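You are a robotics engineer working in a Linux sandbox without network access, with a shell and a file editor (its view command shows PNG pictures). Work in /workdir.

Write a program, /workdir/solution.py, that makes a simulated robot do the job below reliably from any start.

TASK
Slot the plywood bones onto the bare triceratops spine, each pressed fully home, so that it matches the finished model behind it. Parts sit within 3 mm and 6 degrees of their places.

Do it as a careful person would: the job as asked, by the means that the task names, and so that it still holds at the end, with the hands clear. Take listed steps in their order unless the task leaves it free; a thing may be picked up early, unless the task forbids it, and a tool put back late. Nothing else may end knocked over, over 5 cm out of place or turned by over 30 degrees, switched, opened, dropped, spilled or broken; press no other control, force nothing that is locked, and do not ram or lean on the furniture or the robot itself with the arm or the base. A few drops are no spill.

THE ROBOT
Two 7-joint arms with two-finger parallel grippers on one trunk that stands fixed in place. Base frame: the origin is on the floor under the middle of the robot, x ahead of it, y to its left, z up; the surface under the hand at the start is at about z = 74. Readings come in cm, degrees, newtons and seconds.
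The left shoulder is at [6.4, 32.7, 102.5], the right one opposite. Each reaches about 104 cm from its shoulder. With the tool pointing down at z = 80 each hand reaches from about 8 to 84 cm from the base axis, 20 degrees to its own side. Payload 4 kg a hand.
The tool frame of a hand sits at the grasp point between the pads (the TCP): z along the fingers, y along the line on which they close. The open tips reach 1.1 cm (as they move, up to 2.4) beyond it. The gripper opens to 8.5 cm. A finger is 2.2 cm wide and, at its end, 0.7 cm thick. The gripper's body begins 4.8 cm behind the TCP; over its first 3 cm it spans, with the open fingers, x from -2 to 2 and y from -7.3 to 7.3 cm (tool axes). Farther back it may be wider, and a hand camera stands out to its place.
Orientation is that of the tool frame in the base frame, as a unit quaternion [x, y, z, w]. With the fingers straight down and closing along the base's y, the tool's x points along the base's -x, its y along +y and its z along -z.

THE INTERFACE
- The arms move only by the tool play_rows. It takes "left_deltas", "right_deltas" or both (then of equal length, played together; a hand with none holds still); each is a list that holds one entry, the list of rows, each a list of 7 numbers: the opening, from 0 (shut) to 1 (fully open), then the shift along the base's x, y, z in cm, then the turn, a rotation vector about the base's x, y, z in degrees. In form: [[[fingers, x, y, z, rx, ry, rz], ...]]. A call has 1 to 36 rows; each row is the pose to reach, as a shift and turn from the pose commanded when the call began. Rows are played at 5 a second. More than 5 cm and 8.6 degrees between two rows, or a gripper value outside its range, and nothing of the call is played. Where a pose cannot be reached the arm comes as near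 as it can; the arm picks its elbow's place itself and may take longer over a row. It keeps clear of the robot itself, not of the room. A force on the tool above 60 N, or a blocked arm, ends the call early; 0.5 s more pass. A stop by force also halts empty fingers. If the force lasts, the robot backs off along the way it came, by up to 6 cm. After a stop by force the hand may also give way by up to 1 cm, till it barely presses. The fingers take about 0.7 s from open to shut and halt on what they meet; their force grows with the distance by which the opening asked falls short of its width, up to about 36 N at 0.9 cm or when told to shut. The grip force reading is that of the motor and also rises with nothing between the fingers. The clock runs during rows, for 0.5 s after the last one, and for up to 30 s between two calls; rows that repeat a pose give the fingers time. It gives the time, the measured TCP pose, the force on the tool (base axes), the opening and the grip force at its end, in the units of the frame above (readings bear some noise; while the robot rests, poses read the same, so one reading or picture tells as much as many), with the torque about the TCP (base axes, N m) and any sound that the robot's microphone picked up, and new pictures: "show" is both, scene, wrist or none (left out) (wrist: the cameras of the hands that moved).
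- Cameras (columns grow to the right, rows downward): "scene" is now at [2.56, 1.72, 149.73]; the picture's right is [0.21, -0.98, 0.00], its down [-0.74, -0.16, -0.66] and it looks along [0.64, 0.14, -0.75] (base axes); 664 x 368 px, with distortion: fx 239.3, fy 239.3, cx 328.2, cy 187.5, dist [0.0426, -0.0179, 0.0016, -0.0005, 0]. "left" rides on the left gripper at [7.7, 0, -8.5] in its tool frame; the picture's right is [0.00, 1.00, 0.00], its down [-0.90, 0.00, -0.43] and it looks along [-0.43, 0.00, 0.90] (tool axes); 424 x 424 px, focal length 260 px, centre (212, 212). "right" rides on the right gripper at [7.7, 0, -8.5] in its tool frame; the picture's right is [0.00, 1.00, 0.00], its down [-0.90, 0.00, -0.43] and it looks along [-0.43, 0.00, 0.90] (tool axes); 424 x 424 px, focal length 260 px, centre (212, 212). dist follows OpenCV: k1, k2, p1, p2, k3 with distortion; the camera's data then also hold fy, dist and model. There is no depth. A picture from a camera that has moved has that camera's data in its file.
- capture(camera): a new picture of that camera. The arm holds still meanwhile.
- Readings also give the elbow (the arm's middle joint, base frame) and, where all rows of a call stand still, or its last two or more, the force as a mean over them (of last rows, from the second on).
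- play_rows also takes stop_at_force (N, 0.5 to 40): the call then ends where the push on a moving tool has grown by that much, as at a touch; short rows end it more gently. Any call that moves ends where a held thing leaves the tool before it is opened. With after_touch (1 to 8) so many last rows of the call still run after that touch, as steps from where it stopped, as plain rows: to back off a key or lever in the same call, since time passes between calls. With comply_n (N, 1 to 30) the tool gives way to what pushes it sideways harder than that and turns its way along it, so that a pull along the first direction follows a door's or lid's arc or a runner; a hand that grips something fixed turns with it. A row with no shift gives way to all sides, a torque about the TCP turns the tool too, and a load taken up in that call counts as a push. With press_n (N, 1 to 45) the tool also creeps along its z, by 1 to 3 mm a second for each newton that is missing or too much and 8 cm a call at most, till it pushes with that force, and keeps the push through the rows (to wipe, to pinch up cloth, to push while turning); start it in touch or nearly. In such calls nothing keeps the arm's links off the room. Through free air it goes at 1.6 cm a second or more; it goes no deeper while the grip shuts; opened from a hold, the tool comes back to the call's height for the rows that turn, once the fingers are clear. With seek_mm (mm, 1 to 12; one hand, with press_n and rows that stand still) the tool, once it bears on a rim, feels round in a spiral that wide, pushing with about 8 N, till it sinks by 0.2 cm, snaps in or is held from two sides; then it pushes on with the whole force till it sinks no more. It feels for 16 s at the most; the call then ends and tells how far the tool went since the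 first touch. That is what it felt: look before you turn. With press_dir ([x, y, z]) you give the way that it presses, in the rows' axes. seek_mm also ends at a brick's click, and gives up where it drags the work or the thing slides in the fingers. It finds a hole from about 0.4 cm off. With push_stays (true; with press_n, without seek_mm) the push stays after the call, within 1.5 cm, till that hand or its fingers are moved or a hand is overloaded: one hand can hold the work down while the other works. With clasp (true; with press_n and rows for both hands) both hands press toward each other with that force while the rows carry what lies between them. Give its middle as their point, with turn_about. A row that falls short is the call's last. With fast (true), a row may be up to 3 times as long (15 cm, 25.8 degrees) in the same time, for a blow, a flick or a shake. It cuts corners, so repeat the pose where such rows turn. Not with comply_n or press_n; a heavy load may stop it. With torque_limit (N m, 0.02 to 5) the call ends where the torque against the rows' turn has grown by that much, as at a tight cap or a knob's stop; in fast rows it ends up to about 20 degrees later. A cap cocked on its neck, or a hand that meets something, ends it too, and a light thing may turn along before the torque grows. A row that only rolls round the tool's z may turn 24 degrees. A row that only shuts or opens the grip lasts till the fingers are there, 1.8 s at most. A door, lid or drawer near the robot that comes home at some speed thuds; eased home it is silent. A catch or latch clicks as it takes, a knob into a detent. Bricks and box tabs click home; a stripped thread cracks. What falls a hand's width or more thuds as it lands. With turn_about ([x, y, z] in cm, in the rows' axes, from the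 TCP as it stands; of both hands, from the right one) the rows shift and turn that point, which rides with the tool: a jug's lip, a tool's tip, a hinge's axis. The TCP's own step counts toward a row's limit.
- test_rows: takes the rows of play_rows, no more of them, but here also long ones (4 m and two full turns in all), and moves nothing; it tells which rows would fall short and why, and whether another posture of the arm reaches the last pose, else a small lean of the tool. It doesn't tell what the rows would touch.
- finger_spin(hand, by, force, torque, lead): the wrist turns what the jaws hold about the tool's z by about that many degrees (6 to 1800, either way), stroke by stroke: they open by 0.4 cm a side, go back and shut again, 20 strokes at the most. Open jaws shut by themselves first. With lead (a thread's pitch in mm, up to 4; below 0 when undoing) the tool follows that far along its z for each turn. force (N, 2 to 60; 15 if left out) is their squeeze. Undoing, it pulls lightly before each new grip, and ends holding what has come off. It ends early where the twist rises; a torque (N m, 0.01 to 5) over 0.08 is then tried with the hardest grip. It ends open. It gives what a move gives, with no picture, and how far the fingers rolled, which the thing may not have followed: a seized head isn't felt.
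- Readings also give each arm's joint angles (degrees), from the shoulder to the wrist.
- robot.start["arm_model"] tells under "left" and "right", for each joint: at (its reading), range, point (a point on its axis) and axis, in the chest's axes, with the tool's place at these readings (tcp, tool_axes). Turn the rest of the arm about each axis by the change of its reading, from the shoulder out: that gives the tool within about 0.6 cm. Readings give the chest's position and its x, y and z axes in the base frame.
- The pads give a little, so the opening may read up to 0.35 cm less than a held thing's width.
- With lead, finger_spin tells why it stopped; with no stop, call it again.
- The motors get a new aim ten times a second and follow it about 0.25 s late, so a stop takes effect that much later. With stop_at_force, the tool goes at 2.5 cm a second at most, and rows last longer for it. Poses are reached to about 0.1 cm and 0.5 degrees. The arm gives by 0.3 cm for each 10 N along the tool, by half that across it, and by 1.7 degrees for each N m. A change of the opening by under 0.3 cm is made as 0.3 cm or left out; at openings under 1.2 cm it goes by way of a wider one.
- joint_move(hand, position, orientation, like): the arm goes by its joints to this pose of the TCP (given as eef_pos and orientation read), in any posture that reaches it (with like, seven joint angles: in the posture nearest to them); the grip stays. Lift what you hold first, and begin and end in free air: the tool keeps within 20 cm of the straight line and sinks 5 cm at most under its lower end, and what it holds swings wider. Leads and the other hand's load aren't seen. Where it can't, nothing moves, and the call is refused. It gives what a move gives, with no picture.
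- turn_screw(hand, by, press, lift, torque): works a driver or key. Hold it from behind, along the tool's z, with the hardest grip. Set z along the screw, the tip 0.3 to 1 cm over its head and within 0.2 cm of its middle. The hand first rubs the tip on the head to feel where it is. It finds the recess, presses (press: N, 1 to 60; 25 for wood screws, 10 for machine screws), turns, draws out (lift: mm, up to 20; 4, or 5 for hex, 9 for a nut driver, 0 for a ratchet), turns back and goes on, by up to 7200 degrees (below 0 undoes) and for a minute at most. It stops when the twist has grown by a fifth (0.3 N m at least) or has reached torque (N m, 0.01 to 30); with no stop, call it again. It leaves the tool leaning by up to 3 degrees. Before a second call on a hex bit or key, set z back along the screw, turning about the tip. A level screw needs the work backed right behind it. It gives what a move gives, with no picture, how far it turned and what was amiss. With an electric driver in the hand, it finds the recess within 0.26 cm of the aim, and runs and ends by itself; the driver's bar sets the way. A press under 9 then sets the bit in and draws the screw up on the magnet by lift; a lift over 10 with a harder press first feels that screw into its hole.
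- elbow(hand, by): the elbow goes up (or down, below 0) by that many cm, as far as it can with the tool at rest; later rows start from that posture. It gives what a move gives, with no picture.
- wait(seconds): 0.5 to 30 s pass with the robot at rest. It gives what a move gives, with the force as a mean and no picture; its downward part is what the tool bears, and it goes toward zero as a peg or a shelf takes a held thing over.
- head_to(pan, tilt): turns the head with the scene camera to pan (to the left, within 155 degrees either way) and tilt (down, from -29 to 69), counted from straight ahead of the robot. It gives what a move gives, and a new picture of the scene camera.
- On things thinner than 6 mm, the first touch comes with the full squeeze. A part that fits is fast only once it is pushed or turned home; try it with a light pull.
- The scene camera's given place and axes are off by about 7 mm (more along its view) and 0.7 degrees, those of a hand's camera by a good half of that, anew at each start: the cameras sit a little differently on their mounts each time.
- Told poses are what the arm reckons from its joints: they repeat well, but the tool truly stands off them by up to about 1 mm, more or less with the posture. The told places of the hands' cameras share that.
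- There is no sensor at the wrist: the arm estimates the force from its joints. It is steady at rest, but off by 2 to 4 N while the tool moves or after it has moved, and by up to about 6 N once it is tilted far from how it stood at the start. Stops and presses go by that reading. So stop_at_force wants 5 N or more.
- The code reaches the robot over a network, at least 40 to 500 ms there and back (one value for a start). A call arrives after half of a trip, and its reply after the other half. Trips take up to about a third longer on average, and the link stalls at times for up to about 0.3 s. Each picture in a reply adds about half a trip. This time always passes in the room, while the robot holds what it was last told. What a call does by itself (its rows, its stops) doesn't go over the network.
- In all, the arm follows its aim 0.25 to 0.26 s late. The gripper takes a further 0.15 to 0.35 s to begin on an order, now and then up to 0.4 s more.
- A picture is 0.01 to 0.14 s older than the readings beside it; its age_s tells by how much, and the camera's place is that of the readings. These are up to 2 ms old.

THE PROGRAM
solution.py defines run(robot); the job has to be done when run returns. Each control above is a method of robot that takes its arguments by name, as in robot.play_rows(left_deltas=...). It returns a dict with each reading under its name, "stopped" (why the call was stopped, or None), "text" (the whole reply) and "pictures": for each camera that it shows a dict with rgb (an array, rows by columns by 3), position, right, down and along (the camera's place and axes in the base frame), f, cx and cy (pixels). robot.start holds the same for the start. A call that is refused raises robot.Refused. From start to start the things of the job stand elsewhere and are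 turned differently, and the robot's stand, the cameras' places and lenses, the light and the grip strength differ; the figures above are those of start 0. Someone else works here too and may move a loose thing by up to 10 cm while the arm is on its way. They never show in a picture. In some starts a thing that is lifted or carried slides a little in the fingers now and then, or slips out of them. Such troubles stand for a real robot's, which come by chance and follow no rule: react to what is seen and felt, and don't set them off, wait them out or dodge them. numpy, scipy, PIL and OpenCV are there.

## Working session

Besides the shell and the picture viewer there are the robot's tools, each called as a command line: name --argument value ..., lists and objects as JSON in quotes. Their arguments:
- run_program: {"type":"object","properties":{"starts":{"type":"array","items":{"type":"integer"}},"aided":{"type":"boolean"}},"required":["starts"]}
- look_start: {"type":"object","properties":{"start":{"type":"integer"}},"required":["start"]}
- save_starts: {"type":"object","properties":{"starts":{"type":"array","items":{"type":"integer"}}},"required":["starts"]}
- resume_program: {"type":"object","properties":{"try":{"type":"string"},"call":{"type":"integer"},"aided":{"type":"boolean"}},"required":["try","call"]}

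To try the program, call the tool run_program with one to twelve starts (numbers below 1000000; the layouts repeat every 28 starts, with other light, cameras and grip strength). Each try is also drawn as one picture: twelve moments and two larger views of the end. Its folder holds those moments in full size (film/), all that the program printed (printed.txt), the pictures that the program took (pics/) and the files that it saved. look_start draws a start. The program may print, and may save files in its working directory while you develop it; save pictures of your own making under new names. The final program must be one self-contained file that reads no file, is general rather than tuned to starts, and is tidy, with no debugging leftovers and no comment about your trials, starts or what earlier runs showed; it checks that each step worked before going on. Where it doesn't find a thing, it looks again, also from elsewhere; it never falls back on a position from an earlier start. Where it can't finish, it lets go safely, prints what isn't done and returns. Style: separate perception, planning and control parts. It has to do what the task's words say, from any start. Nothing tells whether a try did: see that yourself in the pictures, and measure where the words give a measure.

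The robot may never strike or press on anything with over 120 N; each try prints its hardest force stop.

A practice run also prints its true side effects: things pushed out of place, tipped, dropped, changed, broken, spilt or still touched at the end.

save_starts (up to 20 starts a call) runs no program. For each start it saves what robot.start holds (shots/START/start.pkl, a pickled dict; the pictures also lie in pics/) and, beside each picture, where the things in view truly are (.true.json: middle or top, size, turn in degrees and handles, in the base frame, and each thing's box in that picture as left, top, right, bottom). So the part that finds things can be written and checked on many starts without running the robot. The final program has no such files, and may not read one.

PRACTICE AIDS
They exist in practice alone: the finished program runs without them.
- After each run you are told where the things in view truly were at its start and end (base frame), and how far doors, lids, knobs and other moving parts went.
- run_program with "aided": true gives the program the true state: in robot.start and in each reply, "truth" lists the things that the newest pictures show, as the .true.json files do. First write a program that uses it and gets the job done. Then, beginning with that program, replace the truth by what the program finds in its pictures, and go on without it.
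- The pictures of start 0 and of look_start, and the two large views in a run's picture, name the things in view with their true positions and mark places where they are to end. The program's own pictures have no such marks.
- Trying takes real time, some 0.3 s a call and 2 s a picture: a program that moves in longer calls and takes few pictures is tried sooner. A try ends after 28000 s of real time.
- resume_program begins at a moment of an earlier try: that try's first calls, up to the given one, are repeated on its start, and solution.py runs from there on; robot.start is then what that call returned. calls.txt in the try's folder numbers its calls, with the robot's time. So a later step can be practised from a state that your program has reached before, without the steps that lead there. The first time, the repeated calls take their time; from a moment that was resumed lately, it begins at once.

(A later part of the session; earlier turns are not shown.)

```bash
cd /workdir && cat src/35_estimation.py
```

```text
SURE, FAIR, CLEAR_LEAD = 0.5, 0.38, 0.07
STANDING = (2, 2, 0.06, 0.1, 0.1, 5)
MOUNT_PLAY = (0.4, 0.4, 0.7, 0.5, 0.5, 0.5)
ARM_PLAY = (0.04, 0.04, 0.04, 0.07, 0.07, 0.07)
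PAIR_PLAY = (0.12, 0.12, 0.12, 0.15, 0.15, 0.15)
GRIP_PLAY = (0.6, 0.08, 0.6, 0.5, 8, 0.5)
SEAT_PLAY = (0.05, 0.05, 0.05, 0.7, 0.7, 0.7)
LOOSE_PLAY = (1, 1, 1, 15, 15, 15)
# How a piece may have slid between the pads: along its x and z, and about its normal.
SLIDES = ((0, 0, 0), (0, -1, 0), (0, 0, 14), (0, 0, -14), (1.2, 0, 0), (-1.2, 0, 0), (0, -2, 0), (0, -3, 0))


def best_fit(scenes, freedom, guesses, rate, rivals=1):
    """Fits from one guess ({link: pose}) after another and keeps the best fit. Returns its rating; 0 if none is fair.

    A sure fit yields only to a clearly better one, and ends the search once that many rivals have been tried.
    """
    for view, _ in scenes:
        view.slack.pose = np.eye(4)
    before = {link: link.pose for link in freedom}
    best, kept = FAIR, before
    for tried, guess in enumerate(guesses, 1):
        for link in freedom:
            link.pose = guess.get(link, before[link])
        rating = rate(fit(scenes, freedom, WIDE_STEPS))
        if rating > best + CLEAR_LEAD * (best > SURE):
            best, kept = rating, {link: link.pose for link in freedom}
        for link in freedom:
            link.pose = kept[link]
        if best > SURE and tried >= rivals:
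            break
    return 0 if kept is before else best


def board_support(found, group, view=None):
    """A board counts as seen only if both its wood and its plywood are."""
    return np.sqrt(support(found, group[:1], view) * support(found, group[1:] or group, view))


def table_outline(view):
    """The corners (x, y) of the table's top, from a picture of all of it."""
    xs, ys = np.arange(10.0, 135), np.arange(-95.0, 96)
    grid = np.stack(np.broadcast_arrays(xs[:, None], ys, TABLE_HEIGHT), -1)
    plain = (view.sample(view.likeness("grey"), grid) > 0) & (np.abs(view.sample(view.shade[..., 2], grid)) < 0.55)
    _, parts = cv2.connectedComponents(cv2.morphologyEx(plain.astype(np.uint8), cv2.MORPH_OPEN, np.ones((5, 5))))
    middle = parts[30:75, 60:130]
    rows, columns = np.nonzero(parts == np.bincount(middle[middle > 0], minlength=1).argmax())
    return cv2.convexHull(np.c_[xs[rows], ys[columns]].astype(np.float32))[:, 0]


def can_stand(world, board, place):
    """Whether a pose is on the table, clear of the other boards, and not yet ruled out."""
    if any(separation(place, old)[0] < 6 for old in board.not_at):
        return False
    core = transform(place, 0.8 * board.fixed[0].plate.cloud * (1, 1, 0) + UP)
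    return board is world.model or (world.inside_table(place[:3, 3]) > 7 and all(
        other.fixed[0].distances(core).min() > 0 for other in world.boards if other.found))


def both_ways(world, board, place):
    """A pose of a board and its reverse; first the one that points as the board is believed to."""
    reverse = place @ pose((2 * BASE_OFFSET * (board not in world.holders), 0, 0), yaw=180)
    return sorted((place, reverse), key=lambda way: separation(board.link.pose, way)[1])


def survey(world, view, least):
    """Finds roughly where the boards stand, in a picture of the whole table. least is the lowest score that counts."""
    if world.table_top is None:
        world.table_top = table_outline(view)
    low, high = world.table_top.min(0), world.table_top.max(0)
    for board in [world.spine, *world.holders, world.model]:
        group = world.intact(board)
        if not board.found:
            area = ((high[0] - 40, low[1] + 9), high + (5, -9)) if board is world.model else (low + 7, (88, high[1] - 9))
            for score, place in search(view, colour_samples(group, board.link.pose), board.height, *area, 1.0, 25):
                if score > least and can_stand(world, board, place):
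                    board.link.pose = both_ways(world, board, place)[0] if board.measured else place
                    board.found = True
                    break
        if board.found:
            view.hide([transform(body.pose, body.plate.points) for body in group], 1)


def board_guesses(world, board, view):
    """Where a board was, and then where the colours suggest that it is now.

    A holder that is no longer full looks much the same either way round, so it keeps its way.
    """
    was, group = board.link.pose, world.intact(board)
    samples = colour_samples(group, was)
    yield {board.link: was}
    for _, place in search(view, samples, board.height, was[:2, 3] - 13, was[:2, 3] + 13, 0.5, 3):
        ways = both_ways(world, board, place)
        if board in world.holders:
            ways = [place] if len(group) > len(STOCK[board.name]) else ways[:1]
        yield from ({board.link: way} for way in ways)


def locate(world, board, view, play):
    """Measures where a board stands, if the view shows it. Its edges alone may hide a shift along them."""
    group = world.intact(board)
    board.level()
    was = board.link.pose
    seen = best_fit([(view, group)], {board.link: STANDING, view.slack: play}, board_guesses(world, board, view),
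                    lambda found: board_support(found, group), 2 if board in world.holders else 3)
    board.measured = bool(board.measured or seen)
    if separation(was, board.link.pose)[0] > 2:
        board.slid_from = None
    return seen


def reconciled(mount, sightings):
    """A guess at a camera's shift on its mount, and at the boards' poses, on which all the sightings agree."""
    boards = list(dict.fromkeys(board for _, board, _ in sightings))
    slopes, misses = [0.1 * np.eye(3, 3 + 2 * len(boards))], [np.zeros(3)]
    for view, board, place in sightings:
        camera = composed(view.chain[:2])
        slopes.append(np.hstack([camera[:3, :3]] + [-np.eye(3, 2) * (each is board) for each in boards]))
        misses.append(board.link.pose[:3, 3] - transform(camera @ inverse(view.pose), place[:3, 3]))
    shifts = np.linalg.lstsq(np.vstack(slopes), np.concatenate(misses), rcond=None)[0]
    moved = {board.link: shifted(board.link.pose, (*shift, 0)) for board, shift in zip(boards, shifts[3:].reshape(-1, 2))}
    return {mount: mount.pose @ pose(shifts[:3]), **moved}


def calibrate(world, mount, sightings):
    """Measures a camera's mount from sightings of boards that stood still: (view, board, its pose by that view)."""
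    scenes = [(view, world.group(board)) for view, board, _ in sightings]
    freedom = {mount: MOUNT_PLAY, **{board.link: STANDING for _, board, _ in sightings},
               **{view.slack: ARM_PLAY for view, _ in scenes}}
    return best_fit(scenes, freedom, [{}, reconciled(mount, sightings)],
                    lambda found: min(board_support(found, group, view) for view, group in scenes))


def rib_evidence(world, view):
    """For each order of the ribs, how well the finished model in this view bears it out."""
    evidence = {}
    for ribs in itertools.permutations(RIBS):
        world.dress_model(ribs)
        found = match(view, world.model.fixed, 2)
        evidence[ribs] = sum((edges.agreement() - 0.4).sum() for edges in found)
    return evidence


def slid_guesses(piece):
    return [{piece.link: piece.link.pose @ pose((x, 0, z), turn((0, angle, 0)))} for x, z, angle in SLIDES]


def gauge_spin(world, frill, own, other):
    """The frill's scalloped rim fits at several angles. Finds the one at which its slot fits too."""
    spins = [turned_about(np.eye(4), (0, angle, 0), frill.plate.middle) for angle in SCALLOP * np.array([0, 1, -1, 2, -2])]
    best_fit([(view.around(frill.middle, 8), world.bodies()) for view in (own, other)],
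             {frill.link: GRIP_PLAY, other.slack: PAIR_PLAY}, [{frill.link: frill.link.pose @ spin} for spin in spins],
             lambda found: support(found, [frill]), len(spins))


def gauge(world, piece, own, other):
    """Measures the spine and a piece held over it, with the holding hand's camera and the other's."""
    spine, mounted = world.group(world.spine), world.on(world.spine)
    world.spine.level()
    for bone in mounted:
        bone.link.pose = bone.seat
    freedom = {world.spine.link: STANDING, piece.link: GRIP_PLAY, other.slack: PAIR_PLAY,
               **{bone.link: SEAT_PLAY for bone in mounted}}
    return best_fit([(view, spine + [piece]) for view in (own, other)], freedom, slid_guesses(piece),
                    lambda found: min(board_support(found, spine), 1.2 * support(found, [piece])))


def gauge_held(world, piece, views, by_faces):
    """Measures how a piece lies in a hand. The first view is that hand's own."""
    freedom = {piece.link: GRIP_PLAY if by_faces else LOOSE_PLAY, **{view.slack: PAIR_PLAY for view in views[1:]}}
    return best_fit([(view.around(piece.middle, 8), world.bodies()) for view in views], freedom, slid_guesses(piece),
                    lambda found: support(found, [piece]))


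def gauge_seated(world, piece, view):
    """Measures how a released piece sits on the spine."""
    spine = world.group(world.spine)
    freedom = {world.spine.link: STANDING, piece.link: (0.1, 0.1, 0.6, 1, 4, 1), view.slack: PAIR_PLAY}
    guesses = [{piece.link: shifted(piece.link.pose, UP * height)} for height in (0, 1.2)]
    return best_fit([(view, spine)], freedom, guesses,
                    lambda found: min(board_support(found, spine), 1.2 * support(found, [piece])))
```

```bash
cd /workdir && cat src/60_job.py
```

```text
# ======================================================================================
# The job
# ======================================================================================

CUBE = np.array(list(itertools.product((-1, 1), repeat=3)))
ATTEMPTS = 9
LIKELY, PLAUSIBLE = 0.45, 0.25
# How far along and across the spine a piece is aimed beside its slot, from one attempt to the next.
NUDGES = 0.11 * np.array([(0, 0), (1, 1), (-1, -1), (1, -1), (-1, 1), (2, 0), (-2, 0), (0, 2), (0, -2)])


class Step:
    """A seat, the piece that is to fill it, and the tool poses that have been tried on that while it lay loose."""

    def __init__(self, kind, seat):
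        self.kind, self.seat = kind, seat
        self.piece, self.failed = None, []
        self.snapped = self.done = False


class Job:
    def __init__(self, robot):
        self.rig, self.world = Rig(robot), World()
        self.arms = [Arm(self.rig, hand) for hand in HANDS]
        self.steps = []

    def partner(self, arm):
        return self.arms[1 - self.arms.index(arm)]

    # ---- getting about

    def travel(self, arm, goal):
        """Takes a hand over everything to a pose, or to the ceiling over it.

        The other hand, if empty, first makes way where it would be met or hemmed in.
        """
        other = self.partner(arm)
        legs = route(self.world, arm, arm.aim, goal)
        if not other.width:
            retreat = route(self.world, other, other.aim, other.model.park)
            if min(arm_gap(arm.model, legs, other.model.spheres(other.aim)),
                   arm_gap(other.model, retreat, arm.model.spheres(raised(self.world, arm, goal)))) < ARM_CLEARANCE:
                other.follow(retreat)
        if not arm.follow(legs, 3.0 if arm.width else 4.5):
            raise Trouble(f"the {arm.hand} arm did not get to its goal")
        arm.raise_elbow()

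    def park(self, arm):
        self.travel(arm, arm.model.park)
        if arm.twisted:
            arm.unwind()

    def straighten(self, arm):
        """Parks an arm in the posture that the plans count on, whatever its posture is now."""
        rise = arm.model.park[2, 3] - arm.aim[2, 3]
        if rise > 1:
            arm.follow(arm.line(shifted(arm.aim, UP * rise)))
        if not arm.unwind():
            self.travel(arm, arm.model.park)
            arm.unwind()

    def untwist(self):
        for arm in self.arms:
            if arm.twisted:
                self.straighten(arm)

    def withdraw(self, arm):
        """Rises straight, and then on to the ceiling."""
        clear = shifted(arm.aim, UP * LOW_HOVER)
        arm.follow(arm.line(clear) + route(self.world, arm, clear, clear), 2.0)

    def get_clear(self, arm):
        """Feels a hand's way up to the ceiling, backing off from what it meets."""
        for attempt in range(4):
            if arm.feel(route(self.world, arm, arm.aim, arm.aim)):
                return
            arm.feel(arm.line(arm.aim @ pose((0, 0, -3))), 2 * TOUCH)

    # ---- looking

    def look(self, arm):
        view, other = View(arm.picture(), arm.mount), self.partner(arm)
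        own = arm.shape
        view.hide(transform(arm.link.pose, own.corners[:own.seen_by_own_camera]), 4 if arm.calibrated else 14)
        view.hide(transform(other.link.pose, other.shape.corners), 3)
        centres, radii = other.model.spheres(other.link.pose)
        view.hide(centres[:13, None] + 0.8 * radii[:13, None, None] * CUBE, 0)
        return view

    def look_at(self, arm, target, preference, distances):
        """A view of a point from a viewpoint of that kind, or None."""
        arm.gap = FULL_GAP
        tool = vantage(self.world, arm, target, distances, preference)
        if tool is None:
            return None
        self.travel(arm, tool)
        return self.look(arm)

    def overview(self):
        """Finds the boards that are not known, with the head camera."""
        for pan, tilt, least in ((0, 50, 0.1), (15, 42, 0.1), (-15, 42, 0.1), (0, 46, -0.2)):
            picture = self.rig.call("head_to", pan=pan, tilt=tilt)["pictures"]["scene"]
            survey(self.world, View(picture, Link()), least)
            if all(board.found for board in self.world.boards):
                return
        raise Trouble("not found: " + ", ".join(board.name for board in self.world.boards if not board.found))

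    def visit(self, arm, board, preference, distances=(30, 35, 40)):
        """Looks at a board and measures it. Returns the view, or None."""
        target = board.link.pose[:3, 3] + UP * (3 if board in self.world.holders else 7)
        view = self.look_at(arm, target, preference, distances)
        return view if view and locate(self.world, board, view, ARM_PLAY if arm.calibrated else MOUNT_PLAY) else None

    def find(self, arm, board):
        """Looks for a board from several sides, and then over the whole table."""
        board.not_at, may_be_upset = [], board in self.world.holders and board.measured
        for attempt in range(5):
            if attempt:
                for each in self.arms:
                    self.park(each)
                board.found = False
                board.not_at.append(board.link.pose)
                self.overview()
            for upset, roll in [(False, -60), (False, 60)] + [(True, 60), (True, -60)] * may_be_upset:
                board.upset = upset
                if self.visit(arm, board, from_above(arm.model, roll), (34, 40)):
                    return
        raise Trouble(f"the {board.name} is not to be seen")

    def prepare(self, arm):
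        """Measures how a hand's camera sits on its mount."""
        spine = self.world.spine
        for attempt in range(3):
            holder = min(self.world.holders, key=lambda board: np.linalg.norm(board.link.pose[:3, 3] - arm.model.shoulder))
            sightings = []
            for board, roll in ((holder, -70), (holder, 70), (spine, 20), (spine, None)):
                preference = facing(spine.link.pose[:3, 1], 40) if roll is None else from_above(arm.model, roll)
                view = self.visit(arm, board, preference)
                if view:
                    sightings.append((view, board, board.link.pose))
                elif roll is not None:
                    self.find(arm, board)
            if len(sightings) >= 3 and calibrate(self.world, arm.mount, sightings):
                arm.calibrated = True
                return
        raise Trouble(f"the {arm.hand} camera's pictures do not agree")

    def read_model(self):
        """The order of the ribs on the finished model, from tail to head."""
        model, totals = self.world.model, {}
        for arm, elevation in itertools.product(self.arms[::-1], (24, 36)):
            view = self.visit(arm, model, facing(model.link.pose[:3, 1], elevation), (30, 36, 42, 50))
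            if view:
                for ribs, evidence in rib_evidence(self.world, view).items():
                    totals[ribs] = totals.get(ribs, 0) + evidence
                best, second = sorted(totals, key=totals.get)[:-3:-1]
                self.world.dress_model(best)
                if totals[best] - totals[second] > 12:
                    return best
        if not totals:
            model.found = False
            model.not_at.append(model.link.pose)
            raise Trouble("the finished model is not to be seen")
        return best

    # ---- taking a piece from its holder

    def sight(self, arm, board, tool):
        """Looks at a board from over a pose of the tool. Tells whether it still stands where it was."""
        was, arm.gap = board.link.pose, FULL_GAP
        self.travel(arm, shifted(tool, UP * 12))
        if not locate(self.world, board, self.look(arm), ARM_PLAY):
            self.find(arm, board)
        distance, angle = separation(was, board.link.pose)
        return distance < 1 and angle < 4

    def pinch(self, arm, tool):
        """Comes down from above and shuts the fingers there. Tells whether they hold plywood."""
        arm.open(PICK_GAP)
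        if arm.feel(descent(self.world, arm, tool)) and arm.grasp():
            return True
        arm.open(PICK_GAP)
        self.withdraw(arm)
        return False

    def slide(self, board, goal, arm, handle):
        """Slides a board along the table, by something that stands on it."""
        move = inverse(board.origin) @ goal
        if self.sight(arm, board, board.link.pose @ handle) and self.pinch(arm, board.link.pose @ handle):
            origin = board.slid_from = board.origin
            arm.feel(arm.line(shifted(origin @ move @ handle, UP * 0.1)), 25)
            arm.relax()
            arm.open(PICK_GAP)
            board.link.pose = arm.tool @ inverse(handle)
            self.withdraw(arm)
            self.sight(arm, board, arm.aim @ pose((0, 0, 9)))
            board.slid_from = origin

    def make_room(self):
        """Slides boards a little nearer where the steps ahead are out of easy reach."""
        for attempt in range(3):
            slide = plan_slide(self.world, self.arms, [(step.kind, step.seat) for step in self.steps if not step.piece])
            if slide is None:
                return
            self.slide(*slide)

    def take(self, step):
        """Lifts a piece for a step just clear of its holder."""
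        self.untwist()
        for attempt in range(4):
            plan = plan_step(self.world, self.arms, step.kind, step.seat)
            if plan is None or plan.cost > 2 * AWKWARD:
                self.make_room()
                plan = plan_step(self.world, self.arms, step.kind, step.seat)
            if plan is None:
                step.piece = stock(self.world, step.kind)[0]
                return step.piece.pass_to(self.world.table)
            arm, piece = plan.arm, plan.piece
            if self.sight(arm, piece.carrier, piece.pose @ plan.grasp):
                break
        else:
            raise Trouble("its holder does not stay in one place")
        step.piece = piece
        if not self.pinch(arm, piece.pose @ plan.grasp):
            piece.pass_to(self.world.nowhere)
            raise Trouble("the fingers did not find it in its holder")
        piece.put(arm, inverse(plan.grasp))
        piece.seat = plan.seat
        arm.follow(arm.line(shifted(arm.aim, UP * (HOLDER_DEPTH + 0.4))), 0.8)

    # ---- getting back a piece that is loose

    def observe(self, piece, target, preference, distances):
        """A list with a clue to a lost piece, if either hand can get such a view of the target."""
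        for arm in sorted(self.arms, key=lambda arm: np.linalg.norm(target - arm.model.shoulder)):
            self.park(self.partner(arm))
            view = self.look_at(arm, target, preference, distances)
            if view:
                for board in [*self.world.holders, self.world.spine]:
                    if np.linalg.norm((board.link.pose[:3, 3] - target)[:2]) < 22 and view.shows(board.link.pose[:3, 3]):
                        locate(self.world, board, view, ARM_PLAY)
                view.slack.pose = np.eye(4)
                return [Clue(self.world, view, piece)]
        return []

    def examine(self, step, clues, place, lost_at):
        """Adds views of a place from more and more sides. Tells whether they show the lost piece."""
        piece, heading = step.piece, bearing(place)
        usual = [self.world.spine.link.pose @ step.seat, piece.first_place.pose]
        for sides in ((-55, 55), (0, 140), (-140, None)):
            for side in sides:
                preference = (facing(unit(piece.pose[:3, 1] * (1, 1, 0)), 40) if side is None
                              else along(turn(UP * (heading + side)) @ turn((0, 55, 0))[:, 0]))
                clues += self.observe(piece, place, preference, (27, 31, 36))
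            rating = locate_stray(self.world, piece, clues, lost_at, usual)
            if rating > LIKELY and sum(clue.view.shows(piece.middle) for clue in clues) > 2:
                return True
            if rating > PLAUSIBLE:
                place = piece.middle
            elif sides[0] == 0:
                break
        return rating > FAIR

    def search(self, step):
        """Looks for a lost piece under where it was last, and then all over the table."""
        piece, was = step.piece, step.piece.pose
        lost_at, clues, examined = np.r_[piece.middle[:2], TABLE_HEIGHT + 3], [], []
        spots = lattice((38, -45, TABLE_HEIGHT), (90, 45, TABLE_HEIGHT), 30).reshape(-1, 3)
        boards = [board.link.pose[:3, 3] + 2 * UP for board in [*self.world.holders, self.world.spine]]
        for spot in [lost_at] + sorted(spots, key=lambda spot: np.linalg.norm(spot - lost_at)):
            clues += self.observe(piece, spot, along(-UP), (42, 36))
            places = itertools.chain(likely_places(self.world, clues, lost_at) if clues else [], [lost_at], boards)
            fresh = (place for place in places if all(np.linalg.norm((place - old)[:2]) > 7 for old in examined))
            place = next(fresh, None)
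            if place is not None:
                examined.append(place)
                if self.examine(step, clues, place, lost_at):
                    return piece.pass_to(self.world.table)
        piece.link.pose = was
        raise Stuck("it is lost")

    def poise(self, plan):
        """Brings the shut fingers to just over a piece. Tells whether they got there."""
        arm, over = plan.arm, shifted(plan.tool, UP)
        self.travel(arm, shifted(over, plan.entry))
        arm.open(0)
        return arm.feel(descent(self.world, arm, shifted(over, plan.entry))) and arm.feel(arm.line(over))

    def draw_out(self, step):
        """Slides a loose piece into the open under a fingertip."""
        piece = step.piece
        plan = plan_drag(self.world, self.arms, piece, step.failed)
        if plan is None:
            raise Stuck("it lies where the fingers cannot get at it")
        arm = plan.arm
        step.failed.append(inverse(piece.pose) @ plan.tool)
        self.park(self.partner(arm))
        piece.pass_to(self.world.nowhere)
        if self.poise(plan):
            arm.feel(arm.line(shifted(plan.tool, -0.4 * UP)), 0.75 * TOUCH)
            pressed = shifted(arm.tool, -0.45 * UP)
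            arm.feel(arm.line(pressed, shifted(pressed, plan.leave)), 2.5 * TOUCH)
            piece.link.pose = shifted(piece.link.pose, (arm.tool - pressed)[:3, 3] * (1, 1, 0))
            arm.feel(arm.line(shifted(arm.tool, UP), shifted(arm.tool, UP + plan.entry)), 2 * TOUCH)

    def pick_up(self, step):
        """Takes hold of a loose piece, and lifts it clear unless it stands in its slot."""
        piece, step.snapped = step.piece, False
        plan = plan_pickup(self.world, self.arms, piece, step.seat, step.failed)
        if plan is None:
            if not any(seating_grasps(self.world, arm, piece, step.seat) for arm in self.arms):
                raise Stuck("no hand can get at its seat")
            self.draw_out(step)
            raise Trouble("it lay where it could not be gripped")
        arm, outside, slot = plan.arm, shifted(plan.tool, plan.entry), in_slot(self.world, piece, step.seat)
        step.failed.append(plan.grasp.tool)
        self.park(self.partner(arm))
        self.travel(arm, outside)
        arm.open(plan.grasp.gap)
        if arm.feel(descent(self.world, arm, outside)) and arm.feel(arm.line(plan.tool)) and arm.grasp(plan.grasp.width):
            piece.put(arm, inverse(plan.grasp.tool))
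            piece.seat, freed = slot, shifted(plan.tool, plan.leave)
            if self.can_seat(piece) or arm.feel(arm.line(freed) + route(self.world, arm, freed, freed), 1.5 * TOUCH):
                step.failed.pop()
                return
            arm.feel(arm.line(*[freed] * bool(arm.aim[2, 3] > freed[2, 3]), plan.tool), 2 * TOUCH)
        piece.pass_to(self.world.nowhere)
        arm.open(plan.grasp.gap)
        if arm.aim[2, 3] < outside[2, 3]:
            arm.feel(arm.line(outside), 2 * TOUCH)
        raise Trouble("it could not be picked up")

    def set_down(self, piece):
        """Lays a held piece on the table."""
        arm = piece.carrier
        tool = free_place(self.world, arm, piece)
        self.travel(arm, tool)
        arm.feel(descent(self.world, arm, tool))
        arm.open(arm.width + 4)
        piece.pass_to(self.world.nowhere)
        self.get_clear(arm)

    # ---- changing the grasp

    def can_seat(self, piece):
        return (piece.seat is not None
                and seat_cost(self.world, piece.carrier, piece, held_grasp(piece), piece.seat) < np.inf)

    def hand_over(self, piece, grasp, frame):
        """Brings a held piece to a pose, where the other hand takes it with that grasp."""
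        giver, taker = piece.carrier, self.partner(piece.carrier)
        self.park(taker)
        self.travel(giver, frame @ inverse(piece.link.pose))
        taker.open(grasp.gap)
        views = [self.look(giver)]
        for tool in stand_offs(taker, piece, grasp):
            self.travel(taker, tool)
            views.append(self.look(taker))
        if not gauge_held(self.world, piece, views, held_grasp(piece).width == PLY):
            self.park(taker)
            self.set_down(piece)
            raise Trouble("it is not to be seen how it lies in the hand")
        held, tool = held_grasp(piece), piece.pose @ grasp.tool
        if not hands_fit(held, grasp, 0.25) or taker.model.strain(tool) == np.inf:
            return
        leaver = taker
        if (taker.follow(taker.line(tool @ pose((0, 0, -5.5))), 2.0) and taker.feel(taker.line(tool))
                and taker.grasp(grasp.width)):
            leaver, piece.seat = giver, None
            piece.put(taker, inverse(grasp.tool))
        leaver.open((held if leaver is giver else grasp).gap)
        leaver.follow(leaver.line(leaver.aim @ pose((0, 0, -6)), leaver.aim @ pose((0, 0, -STAND_OFF))), 1.5)
        self.park(leaver)
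        if leaver is taker:
            raise Trouble("the other hand could not take it over")

    def regrasp(self, step):
        """Passes a piece from hand to hand until it is held in a way that suits its seat."""
        piece = step.piece
        relay = Relay(self.world, self.arms, piece, step.seat)
        for attempt in range(5):
            cost, grasp, frame = relay.plan(piece.carrier, held_grasp(piece))
            if grasp is None:
                break
            self.hand_over(piece, grasp, frame)
        cost, piece.seat = best_seat(self.world, piece.carrier, piece, held_grasp(piece), step.seat)
        if cost == np.inf:
            self.set_down(piece)
            raise Trouble("it cannot be seated the way it is held")

    # ---- putting it on the spine

    def carrier_of(self, kind):
        """The mounted bone that a leg of that kind hangs on, or None."""
        return next((step.piece for step in self.steps if step.done and step.kind == CARRIERS[kind][0]), None)

    def home(self, piece):
        """The tool's pose when the piece that it holds is home."""
        seat = piece.seat
        if piece.kind in CARRIERS:
            bone = self.carrier_of(piece.kind)
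            seat = bone.link.pose @ inverse(bone.seat) @ seat
        return self.world.spine.link.pose @ seat @ inverse(piece.link.pose)

    def watch(self, arm, piece):
        """Brings the other hand to where it sees the held piece over its place."""
        other, home = self.partner(arm), self.home(piece)
        seated = home @ piece.link.pose
        target = transform(seated, slot_end(piece.kind)) + UP * 2.5
        obstacles = [arm.model.spheres(tool) for tool in (arm.aim, home)]
        other.gap = FULL_GAP
        for attempt in range(2):
            for preference, distances in ((facing(seated[:3, 1], 28), (26, 31, 36)), (anywhere, (30, 38, 46))):
                tool = vantage(self.world, other, target, distances, preference, obstacles)
                if tool is not None:
                    return self.travel(other, tool)
            self.park(other)
        raise Trouble("there is no view of its place")

    def measure(self, arm, piece):
        """Measures the held piece and the spine. A piece whose pose in the hand is not to be seen is laid down."""
        other = self.partner(arm)
        views = self.look(arm), self.look(other)
        if piece.kind == "frill" and in_slot(self.world, piece, piece.seat) is None:
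            gauge_spin(self.world, piece, *views)
        rating = gauge(self.world, piece, *views)
        if rating < SURE and any(locate(self.world, self.world.spine, view, ARM_PLAY) for view in views[::-1]):
            rating = gauge(self.world, piece, *views)
            if not rating and not gauge_held(self.world, piece, views, True):
                self.park(other)
                self.set_down(piece)
        elif not rating:
            self.park(arm)
            self.find(other, self.world.spine)
        if not rating:
            raise Trouble("it and its place are not both to be seen")

    def hover(self, arm, piece):
        """Lowers a held piece to just over its slot."""
        aside = np.zeros(3)
        if piece.kind in CARRIERS:
            aside = -0.6 * np.sign(SLOT_ENDS[piece.kind][0]) * self.world.spine.link.pose[:3, 0]
        for attempt in range(4):
            was = self.home(piece)
            self.travel(arm, shifted(was, aside))
            self.watch(arm, piece)
            self.measure(arm, piece)
            if not self.can_seat(piece):
                raise Trouble("the grasp does not suit its seat")
            if np.all(np.array(separation(was, self.home(piece))) < (2, 20)):
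                break
        if not arm.feel(descent(self.world, arm, shifted(self.home(piece), aside + UP * LOW_HOVER))):
            raise Trouble("it met something on its way down")

    def press(self, step, arm, home):
        """Presses a piece down and notes whether it snaps. Tells whether it went into its slot."""
        self.rig.snapped = False
        try:
            return arm.press(home)
        finally:
            step.snapped = step.snapped or self.rig.snapped

    def insert(self, step):
        """Feeds a piece from over its slot into it and presses it home. One that will not go in is laid down."""
        piece, arm = step.piece, step.piece.carrier
        for attempt, nudge in enumerate(NUDGES):
            for look in range(3):
                was = self.home(piece)
                self.measure(arm, piece)
                change = separation(was, self.home(piece))[0]
                if change < 0.35:
                    break
                if change > 2:
                    raise Trouble("it is no longer over its slot")
                arm.feel(arm.line(shifted(self.home(piece), UP * LOW_HOVER)))
            home = shifted(self.home(piece), self.world.spine.link.pose[:3, :2] @ nudge)
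            if self.press(step, arm, home) or step.snapped:
                return
            height = arm.tool[2, 3] - home[2, 3]
            arm.follow(arm.line(shifted(arm.tool, UP * (LOW_HOVER - height))), 0.8)
            if attempt > 1 and height > JOINT_OVERLAP + 0.2:
                break
        self.set_down(piece)
        raise Trouble("it does not go into its slot")

    def sits_home(self, arm, piece, tolerance):
        """Takes a hand away from a piece. Tells whether the other hand's camera shows that in its seat."""
        other = self.partner(arm)
        self.withdraw(arm)
        seen = gauge_seated(self.world, piece, self.look(other))
        if not seen:
            self.park(arm)
            view = self.look_at(other, piece.middle, facing(piece.pose[:3, 1], 38), (26, 31, 36))
            seen = view and gauge_seated(self.world, piece, view)
        return seen and np.all(np.array(separation(piece.link.pose, piece.seat)) < tolerance)

    def release(self, step):
        """Lets go of a piece in its slot, presses on its top unless it has snapped, and checks that it is home."""
        piece, arm = step.piece, step.piece.carrier
        arm.open(RELEASE_GAP)
        piece.put(self.world.spine, piece.seat)
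        if not step.snapped and self.sits_home(arm, piece, (0.6, 7)):
            plan = plan_push(self.world, arm, piece)
            if plan and self.poise(plan):
                self.press(step, arm, plan.tool)
        if not step.snapped:
            raise Trouble("it has not snapped home")
        if not self.sits_home(arm, piece, (0.2, 4)):
            raise Trouble("it is not seen to be home")

    # ---- the whole

    def advance(self, step):
        """Carries a step on from wherever its piece is."""
        if step.piece is None:
            self.take(step)
        piece = step.piece
        if piece.carrier in (self.world.nowhere, self.world.spine):
            piece.pass_to(self.world.nowhere)
            self.search(step)
        if piece.carrier is self.world.table:
            piece.seat = in_slot(self.world, piece, step.seat)
            if step.snapped and piece.seat is not None:
                step.done = True
                return piece.put(self.world.spine, piece.seat)
            self.pick_up(step)
        if not self.can_seat(piece):
            self.regrasp(step)
        if in_slot(self.world, piece, step.seat) is None:
            self.hover(piece.carrier, piece)
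        else:
            self.watch(piece.carrier, piece)
        self.insert(step)
        self.release(step)
        step.done = True

    def recover(self):
        """After trouble: notes what the hands no longer hold, and gets them clear of things."""
        for arm in self.arms:
            arm.aim = arm.link.pose = arm.tool
            if not (arm.holding and self.world.on(arm)):
                for piece in self.world.on(arm):
                    piece.pass_to(self.world.nowhere)
                if arm.gap <= arm.width:
                    arm.open(max(arm.width, PLY) + PICK_GAP - PLY)
        for arm in self.arms:
            self.get_clear(arm)
        self.untwist()

    def persist(self, name, action, attempts):
        """Tries an action again and again. Tells whether it worked."""
        for attempt in range(attempts):
            try:
                if attempt:
                    self.recover()
                action()
                return True
            except Exception as trouble:
                print(f"{name}: {trouble}")
                if isinstance(trouble, Stuck):
                    break
        return False

    def get_ready(self):
        for arm in self.arms:
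            self.straighten(arm)
        self.overview()
        for arm in self.arms:
            if not arm.calibrated:
                self.prepare(arm)
        self.steps = [Step(kind, seat) for kind, seat in seats(self.read_model())]
        self.make_room()

    def empty_hands(self):
        self.recover()
        for arm in self.arms:
            for piece in self.world.on(arm):
                self.set_down(piece)
        for arm in self.arms:
            self.straighten(arm)

    def is_due(self, step, last_round):
        """A leg waits for the bone that it hangs on, and the frill for the forelegs, whose way it bars."""
        if step.done or step.kind in CARRIERS and not self.carrier_of(step.kind):
            return False
        return step.kind != "frill" or last_round or all(leg.done for leg in self.steps if leg.kind == "foreleg")

    def run(self):
        if not self.persist("getting ready", self.get_ready, 4):
            print("Not done: no piece has been put on the spine.")
        for last_round, step in itertools.product((False, False, True), self.steps):
            action = functools.partial(self.advance, step)
            if self.is_due(step, last_round) and not self.persist(step.kind, action, ATTEMPTS):
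                self.persist("letting go", self.empty_hands, 3)
        self.persist("parking", lambda: [self.park(arm) for arm in self.arms], 3)
        for step in self.steps:
            if not step.done:
                print(f"Not done: a {step.kind} is not on the spine.")


def run(robot):
    Job(robot).run()
```

```bash
cd /workdir && cat src/30_perception.py; cat dev/gauges.py dev/h1.py
```

```text
# ======================================================================================
# Perception: draw the kit as it is believed to stand and compare that with pictures
# ======================================================================================

FINE = 3
FACES = 5
TOP_FACE, FLAT_FACE = 2, 4
WIDE_STEPS = (12, 9, 6, 4, 3, 2, 2)
# Each colour as (log red/green, log blue/green), counted from the colour of the table.
TINTS = {"grey": (0, 0), "wood": (0.23, -0.35), "rim": (0.35, -0.45), "brown": (0.4, -0.45), "pale": (0.04, -0.19),
         "yellow": (0.22, -1.0), "orange": (0.5, -0.72), "green": (-0.38, -0.6), "blue": (-0.52, 0.44)}


def camera_pose(picture):
    axes = np.array([picture["right"], picture["down"], picture["along"]]).T
    return pose(picture["position"], Rotation.from_matrix(axes).as_matrix())


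class View:
    """A picture, the camera that took it, and a mask of the pixels that count.

    The camera's pose is the told one, then the error of its mount, then this view's own error.
    """

    def __init__(self, picture, mount):
        self.focal = float(picture["f"])
        self.centre = np.array([picture["cx"], picture["cy"]]) - 0.5
        rgb = np.asarray(picture["rgb"])
        if picture.get("dist") is not None:
            lens = np.array([[self.focal, 0, self.centre[0]], [0, picture.get("fy", self.focal), self.centre[1]],
                             [0, 0, 1]])
            plain = lens.copy()
            plain[1, 1] = self.focal
            rgb = cv2.undistort(rgb, lens, np.asarray(picture["dist"], float), None, plain)
        self.rgb = rgb.astype(np.float32)
        self.slack = Link()
        self.chain = [Link(camera_pose(picture)), mount, self.slack]
        self.mask = np.zeros(rgb.shape[:2], np.uint8)
        self.mask[4:-4, 4:-4] = 1

    @property
    def pose(self):
        return composed(self.chain)

    def project(self, points):
        seen = transform(inverse(self.pose), points)
        return seen[..., :2] / np.maximum(seen[..., 2:], 1e-3) * self.focal + self.centre

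    def sample(self, image, points):
        at = self.project(points).clip(-1e4, 1e4).astype(np.float32)
        return cv2.remap(image, at[..., 0], at[..., 1], cv2.INTER_LINEAR)

    def shows(self, point):
        at = self.project(point)
        return bool(np.all((at > 15) & (at < np.array(self.mask.shape[::-1]) - 15))
                    and self.around(point, 3).mask.mean() > 0.3)

    def hide(self, solids, margin):
        """Masks convex solids, each given by its corners."""
        covered = np.zeros_like(self.mask)
        for corners in solids:
            if transform(inverse(self.pose), corners)[:, 2].min() > 0.5:
                cv2.fillConvexPoly(covered, cv2.convexHull(self.project(corners).astype(np.int32)), 1)
        self.mask[cv2.dilate(covered, np.ones((2 * margin + 1,) * 2, np.uint8)) > 0] = 0

    def around(self, point, radius):
        """The part of the view that shows a ball."""
        part, middle = copy.copy(self), self.project(point)
        reach = radius * self.focal / np.linalg.norm(point - self.pose[:3, 3]) + 12
        size = np.array(self.mask.shape[::-1])
        x0, y0 = np.clip(middle - reach, 0, size - 20).astype(int)
        x1, y1 = np.clip(middle + reach, 20, size).astype(int)
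        part.rgb, part.centre = self.rgb[y0:y1, x0:x1].copy(), self.centre - (x0, y0)
        part.mask = np.pad(self.mask[y0 + 4:y1 - 4, x0 + 4:x1 - 4], 4)
        return part

    def shade(self):
        """Each pixel as (log red/green, log blue/green, log brightness), counted from the table's."""
        logs = np.log(cv2.GaussianBlur(self.rgb, (0, 0), 0.8) + 3)
        shade = np.dstack([logs[..., [0, 2]] - logs[..., [1]], logs[..., 1]])
        area = np.stack(np.broadcast_arrays(np.arange(38.0, 88)[:, None], np.arange(-50.0, 50), TABLE_HEIGHT), -1)
        table = self.sample(shade, area)[self.sample(self.mask.astype(np.float32), area) > 0.99]
        if len(table) < 30:
            table = shade.reshape(-1, 3)
        warmth = table[:, 0] - table[:, 1]
        return shade - np.median(table[warmth <= np.quantile(warmth, 0.5)], 0)

    def likeness(self, colour):
        """How much each pixel looks like that colour: 1 or -1, and 0 where masked."""
        aim, tint = np.array(TINTS[colour], np.float32), self.shade[..., :2]
        strength = np.clip(tint @ aim / max(aim @ aim, 1e-6), 0.65, 1.4)
        miss = np.linalg.norm(tint - strength[..., None] * aim, axis=2) / (0.09 + 0.09 * np.linalg.norm(aim))
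        alike = 1 / (1 + miss ** 4)
        if colour == "pale":
            alike *= np.clip(self.shade[..., 2] / 0.2 + 0.5, 0, 1)
        return ((2 * alike - 1) * self.mask).astype(np.float32)


def render(view, bodies):
    """Which face of which body shows at each fine pixel (0 for none), and 1 / its depth."""
    size = np.array(view.rgb.shape[1::-1]) * FINE
    nearness, labels = np.zeros(size[::-1], np.float32), np.zeros(size[::-1], np.uint8)
    focal, centre, to_camera = view.focal * FINE, (view.centre + 0.5) * FINE - 0.5, inverse(view.pose)
    for index, body in enumerate(bodies):
        plate, frame = body.plate, to_camera @ body.pose
        points = transform(frame, plate.points)
        if points[:, 2].min() < 1:
            continue
        pixels = points[:, :2] / points[:, 2:] * focal + centre
        low = np.maximum(np.floor(pixels.min(0)), 0).astype(int)
        high = np.minimum(np.ceil(pixels.max(0)) + 1, size).astype(int)
        if (high <= low).any():
            continue
        count, normals = len(plate.quads), plate.normals @ frame[:3, :3].T
        offsets = (normals * points[plate.anchors]).sum(1)
        faces = np.full((high - low)[::-1], count + 2, np.uint8)
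        corners = np.round((pixels - low) * 16).astype(np.int32)
        for face in np.argsort(-np.linalg.norm(points[plate.quads].mean(1), axis=1)):
            if offsets[face] < 0:
                cv2.fillConvexPoly(faces, corners[plate.quads[face]], int(face), 8, 4)
        for side in (0, 1):
            if offsets[count + side] < 0:
                cv2.fillPoly(faces, [corners[side * count:(side + 1) * count]], count + side, 8, 4)

        def per_face(values, dtype=np.float32):
            return cv2.LUT(faces, np.resize(np.append(values, 0), 256).astype(dtype))

        planes, near = normals / np.minimum(offsets, -1e-3)[:, None], 1 / points[:, 2]
        x, y = (((np.arange(low[i], high[i]) - centre[i]) / focal).astype(np.float32) for i in (0, 1))
        here = np.clip(per_face(planes[:, 0]) * x + per_face(planes[:, 1]) * y[:, None] + per_face(planes[:, 2]),
                       per_face(np.r_[near[plate.quads].min(1), [near.min()] * 2]),
                       per_face(np.r_[near[plate.quads].max(1), [near.max()] * 2]))
        kinds = np.r_[np.arange(count) * (plate.colour == "wood"), FLAT_FACE, FLAT_FACE]
        window = np.s_[low[1]:high[1], low[0]:high[0]]
        in_front = here > nearness[window]
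        np.copyto(nearness[window], here, where=in_front)
        np.copyto(labels[window], per_face(kinds + 1 + FACES * index, np.uint8), where=in_front)
    return labels, nearness


def paint(view, bodies, labels, span):
    """The rendered faces in the colours that the picture has there.

    While the poses are rough, narrow faces take their colour from the boards' tops instead.
    """
    height, width = view.mask.shape
    painted = np.zeros_like(view.rgb)
    tops = [FACES * index + 1 + TOP_FACE for index, body in enumerate(bodies) if body.plate.colour == "wood"]
    on_top = np.isin(labels[1::FINE, 1::FINE], tops) & (view.mask > 0)
    wood = np.median(view.rgb[on_top], 0) if on_top.sum() > 50 else np.array([200.0, 150.0, 90.0])
    for label in np.flatnonzero(np.bincount(labels[::FINE, ::FINE].ravel())):
        area = cv2.compare(labels, int(label), cv2.CMP_EQ)
        x, y, w, h = cv2.boundingRect(area)
        x0, y0 = max(x // FINE - 3, 0), max(y // FINE - 3, 0)
        x1, y1 = min((x + w) // FINE + 4, width), min((y + h) // FINE + 4, height)
        cover = cv2.resize(area[y0 * FINE:y1 * FINE, x0 * FINE:x1 * FINE], (x1 - x0, y1 - y0),
                           interpolation=cv2.INTER_AREA)
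        cover = cv2.GaussianBlur(cover.astype(np.float32) / 255, (0, 0), 0.7)[..., None]
        window = np.s_[y0:y1, x0:x1]
        is_board = label and bodies[(label - 1) // FACES].plate.colour == "wood"
        if span > 20 and is_board and label not in tops:
            colour = wood * 0.75
        elif span > 20 and not is_board and label % FACES:
            colour = wood * (0.6, 0.48, 0.45)
        else:
            weight = cover ** 8 * view.mask[window][..., None] + 1e-9
            weighted = view.rgb[window] * weight
            mean = weighted.sum((0, 1)) / weight.sum()
            colour = (cv2.blur(weighted, (span, span)) + 0.02 * mean) / (cv2.blur(weight, (span, span)) + 0.02)[..., None]
        painted[window] += cover * colour
    return painted


class Edges:
    """Points on the edges of one body, and where one view shows each along its normal."""

    def __init__(self, view, body, points, normals, aims, weights):
        self.view, self.body, self.normals, self.aims, self.weights = view, body, normals, aims, weights
        self.points = transform(inverse(body.pose), points)

    def misses(self):
        return (self.view.project(transform(self.body.pose, self.points)) * self.normals).sum(1) - self.aims

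    def agreement(self):
        return self.weights * np.exp(-(self.misses() / 0.9) ** 2)

    def gradients(self, columns):
        """How the misses change with the links that have a place among the columns."""
        points, camera = transform(self.body.pose, self.points), self.view.pose
        seen = transform(inverse(camera), points)
        slope = np.c_[self.normals, -(self.normals * seen[:, :2] / seen[:, 2:]).sum(1)] * self.view.focal / seen[:, 2:]
        slope = slope @ camera[:3, :3].T
        result = np.zeros((len(points), len(columns), 6))
        for sign, chain in ((1, self.body.chain), (-1, self.view.chain)):
            for depth, link in enumerate(chain):
                if link in columns:
                    frame = composed(chain[:depth + 1])
                    twist = np.radians(np.cross(points - frame[:3, 3], slope))
                    result[:, columns[link]] += sign * np.c_[slope @ frame[:3, :3], twist @ frame[:3, :3]]
        return result.reshape(len(points), -1)


def match(view, bodies, reach):
    """Looks for each drawn edge in the picture, up to that many pixels to either side."""
    labels, nearness = render(view, bodies)
    drawn = paint(view, bodies, labels, 6 * reach + 1)
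    coarse, square = labels[1::FINE, 1::FINE], np.ones((3, 3), np.uint8)
    gx, gy = (cv2.Sobel(drawn, cv2.CV_32F, *order) / 8 for order in ((1, 0), (0, 1)))
    xx, xy, yy = (gx * gx).sum(2), (gx * gy).sum(2), (gy * gy).sum(2)
    steepness = np.sqrt(xx + yy)
    ys, xs = np.nonzero((cv2.dilate(coarse, square) != cv2.erode(coarse, square)) & (view.mask > 0) & (steepness > 3))
    if len(xs) < 10:
        return []
    angle = 0.5 * np.arctan2(2 * xy[ys, xs], (xx - yy)[ys, xs])
    pixels, normals = np.c_[xs, ys], np.c_[np.cos(angle), np.sin(angle)]

    def across(image, offsets):
        at = (pixels[:, None] + normals[:, None] * np.asarray(offsets)[:, None]).astype(np.float32)
        return cv2.remap(image, at[..., 0], at[..., 1], cv2.INTER_LINEAR, borderMode=cv2.BORDER_REPLICATE)

    before, at_edge, after = across(steepness, (-1, 0, 1)).T
    crest = (at_edge >= before) & (at_edge > after)
    if not crest.any():
        return []
    pixels, normals = pixels[crest], normals[crest]
    stride, half = max(0.5, reach / 6), 5
    steps = round(reach / stride)
    soft = [cv2.GaussianBlur(image, (0, 0), stride) if stride > 0.5 else image for image in (drawn, view.rgb)]
    wanted = across(soft[0], np.arange(-half, half + 1) * stride)
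    wanted -= wanted.mean(1, keepdims=True)
    seen = across(soft[1], np.arange(-half - steps, half + steps + 1) * stride)
    seen = np.lib.stride_tricks.sliding_window_view(seen, 2 * half + 1, axis=1)
    seen = seen - seen.mean(-1, keepdims=True)
    wanted_power, seen_power = (wanted ** 2).sum((1, 2))[:, None] + 1, (seen ** 2).sum((2, 3)) + 1
    gain = np.clip(np.sqrt(seen_power / wanted_power), 0.6, 1.7)
    scores = 2 * np.einsum("nsck,nkc->ns", seen, wanted) / (seen_power / gain + wanted_power * gain)
    rows, best = np.arange(len(scores)), scores.argmax(1)
    within = (best > 0) & (best < 2 * steps)
    best = best.clip(1, 2 * steps - 1)
    left, peak, right = (scores[rows, best + i] for i in (-1, 0, 1))
    shifts = stride * (best - steps + np.clip(0.5 * (right - left) / np.maximum(2 * peak - left - right, 1e-6), -0.5, 0.5))
    power = np.minimum(wanted_power[:, 0], seen_power[rows, best])
    weights = within * np.clip((peak - 0.7) / 0.25, 0, 1) * power / (power + 2000)

    around = np.array(list(itertools.product(range(-4, 5, 2), repeat=2)))
    fine = (pixels[:, None] * FINE + 1 + around).clip(0, np.array(labels.shape[::-1]) - 1)
    nearest = fine[rows, nearness[fine[..., 1], fine[..., 0]].argmax(1)]
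    owners = (labels[nearest[:, 1], nearest[:, 0]].astype(int) - 1) // FACES
    depths = 1 / np.maximum(nearness[nearest[:, 1], nearest[:, 0]], 1e-3)
    points = transform(view.pose, np.c_[(pixels - view.centre) / view.focal, np.ones(len(rows))] * depths[:, None])
    aims = (pixels * normals).sum(1) + shifts
    return [Edges(view, body, *(values[owners == index] for values in (points, normals, aims, weights)))
            for index, body in enumerate(bodies) if (owners == index).any()]


def fit(scenes, freedom, reaches):
    """Adjusts links so that the bodies of each (view, bodies) lie on their edges in the picture.

    freedom gives for each link how far it may be off: three shifts and three turns.
    """
    columns = {link: index for index, link in enumerate(freedom)}
    before = [link.pose.copy() for link in freedom]
    firmness = 1 / np.concatenate([np.maximum(spread, 1e-3) for spread in freedom.values()]) ** 2
    found = []
    for reach in reaches:
        found = [edges for view, bodies in scenes for edges in match(view, bodies, reach)]
        for _ in range(4):
            normal = np.diag(firmness)
            pull = np.concatenate([deviation(old, link.pose) for old, link in zip(before, freedom)]) * firmness
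            for edges in found:
                misses, gradients = edges.misses(), edges.gradients(columns)
                weights = 0.1 * edges.weights / (1 + (misses / (0.25 * reach)) ** 2) ** 2
                normal += gradients.T @ (gradients * weights[:, None])
                pull += gradients.T @ (weights * misses)
            for link, step in zip(freedom, -np.linalg.solve(normal, pull).reshape(-1, 6)):
                link.pose = link.pose @ pose(step[:3], turn(step[3:]))
    return found


def support(found, bodies, view=None):
    """The share of these bodies' edges that the pictures bear out."""
    values = [edges.agreement() for edges in found if edges.body in bodies and view in (None, edges.view)]
    return sum(value.sum() for value in values) / (sum(len(value) for value in values) + 15)


def colour_samples(bodies, frame):
    """Points that should show a certain colour, as (point in that frame, colour, weight)."""
    groups = {"wood": [], "surround": [], "ply": []}
    for body in bodies:
        plate, to_frame = body.plate, inverse(frame) @ body.pose
        if plate.colour == "wood":
            length, width, height = plate.high
            for x, y in itertools.product(np.linspace(-1, 1, 9) * (length - 0.7), np.linspace(-1, 1, 5) * (width - 0.7)):
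                groups["wood"].append((transform(to_frame, (x, y, height)), "wood"))
            for share, side in itertools.product(np.linspace(-1, 1, 9), (-1, 1)):
                for x, y in ((share * length, side * (width + 1.8)), (side * (length + 1.8), share * width)):
                    groups["surround"].append((transform(to_frame, (x, y, height / 2)), "grey"))
        elif plate is not POST:
            groups["ply"] += [(transform(to_frame, (x, 0, z)), plate.colour) for x, z in plate.inner_points(1.1)]
    groups = [group for group in groups.values() if group]
    return [(point, colour, 1 / len(group) / len(groups)) for group in groups for point, colour in group]


def search(view, samples, height, low, high, step, count=1):
    """The level poses within an area that best explain the colours, as (score, pose)."""
    pad = int(max(np.linalg.norm(point[:2]) for point, _, _ in samples) / step) + 2
    xs, ys = (np.arange(-pad, (high[i] - low[i]) / step + pad + 1) * step + low[i] for i in (0, 1))
    shape = len(xs) - 2 * pad, len(ys) - 2 * pad
    keys = [(round(point[2] / step) * step, colour) for point, colour, _ in samples]
    maps = {colour: view.likeness(colour) for colour in {colour for _, colour in keys}}
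    layers = {(z, colour): view.sample(maps[colour], np.stack(np.broadcast_arrays(xs[:, None], ys, height + z), -1))
              for z, colour in set(keys)}
    points, yaws = np.array([point for point, _, _ in samples]), np.arange(0, 360, 5)
    scores = np.zeros((len(yaws), *shape), np.float32)
    for score, yaw in zip(scores, yaws):
        cells = np.round(transform(pose(yaw=yaw), points)[:, :2] / step).astype(int) + pad
        for (i, j), key, (_, _, weight) in zip(cells, keys, samples):
            score += weight * layers[key][i:i + shape[0], j:j + shape[1]]
    results, apart = [], int(3 / step)
    for _ in range(count):
        k, i, j = np.unravel_index(scores.argmax(), scores.shape)
        results.append((float(scores[k, i, j]), pose((xs[i + pad], ys[j + pad], height), yaw=yaws[k])))
        scores[np.abs(wrapped(yaws - yaws[k])) < 40, max(i - apart, 0):i + apart + 1, max(j - apart, 0):j + apart + 1] = -1
    return results
exec(open('/workdir/dev/load.py').read())
import os
from multiprocessing import Pool
cv2.setNumThreads(1)
def load_gauges(pattern,what=None):
    return [c for f in sorted(glob.glob(f'/workdir/gauges/{pattern}.pkl')) for c in pickle.load(open(f,'rb')) if what in (None,c['what'])]
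def gauge_world(c):
    w=World(); w.dress_model(('middle rib','long rib','short rib'))
    for b in w.boards: b.link.pose=c['boards'][b.name].copy(); b.found=True
    hand=Board('hand'); hand.link.pose=c['hand'].copy(); hand.found=True
    names={b.name:b for b in w.boards+[w.table,w.nowhere,hand]}
    for p,(k,n,f,s) in zip(w.pieces,c['pieces']): p.put(names[n],f); p.seat=s
    views=[]
    for v in c['views']:
        V=View(v['picture'],Link(v['mount'])); V.mask=v['mask'].copy(); views.append(V)
    return w,w.pieces[c['index']],views
def fit_once(w,piece,views,guess):
    own,other=views
    spine,mounted=w.group(w.spine),w.on(w.spine)
    w.spine.level()
    for b in mounted: b.link.pose=b.seat
    freedom={w.spine.link:STANDING,piece.link:GRIP_PLAY,other.slack:PAIR_PLAY,**{b.link:SEAT_PLAY for b in mounted}}
    piece.link.pose=guess; other.slack.pose=np.eye(4)
    found=fit([(v,spine+[piece]) for v in views],freedom,WIDE_STEPS)
    return found,spine
"""Replays a recorded try with its own program and keeps each call of gauge and gauge_seated as a case."""
import sys,pickle,glob,os
from multiprocessing import Pool
class Done(BaseException): pass
class Fake:
    class Refused(Exception): pass
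        s.start,s.log=pickle.load(open(path+'/log.pkl','rb')); s.i=0
    def __getattr__(s,name):
        def f(**k):
            if s.i>=len(s.log): raise Done()
            n,kk,r=s.log[s.i]; s.i+=1
            if n!=name or set(k)!=set(kk): raise Done()
            if isinstance(r,str): raise s.Refused(r)
            return r
        return f
def one(path):
    name=path.split('/')[-1]; out=f'/workdir/gauges/{name}.pkl'
    if os.path.exists(out): return name,'kept'
    G={'__name__':'x'}; exec(compile(open(path+'/solution.py').read(),'s','exec'),G)
    G['_say']=lambda *a:None; G['_case']=lambda *a,**k:None; G['_STATE']['replay']=True
    cases=[]
    def wrap(what):
        f=G[what]
        def g(w,piece,*views):
            c=dict(what=what,run=name,n=G['_STATE']['n'],boards={b.name:b.link.pose.copy() for b in w.boards},index=w.pieces.index(piece),
                   pieces=[(p.kind,getattr(p.carrier,'name',None) or 'hand',p.link.pose.copy(),p.seat) for p in w.pieces],hand=piece.carrier.link.pose.copy(),
                   grip=G['_STATE'].get('grip'),
                   views=[dict(picture=v._picture,mount=v.chain[1].pose.copy(),mask=v.mask.copy(),truth=v._truth) for v in views])
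            c['rating']=r=f(w,piece,*views); c['after']=piece.link.pose.copy(); cases.append(c)
            return r
        G[what]=g
    wrap('gauge'); wrap('gauge_seated')
    fake=Fake(path)
    try: G['run'](fake)
    except Done: pass
    pickle.dump(cases,open(out,'wb'))
    return name,len(cases),fake.i,len(fake.log)
if __name__=='__main__':
    import cv2; cv2.setNumThreads(1)
    print(one('/workdir/'+os.path.dirname(sys.argv[1])),flush=True)
```

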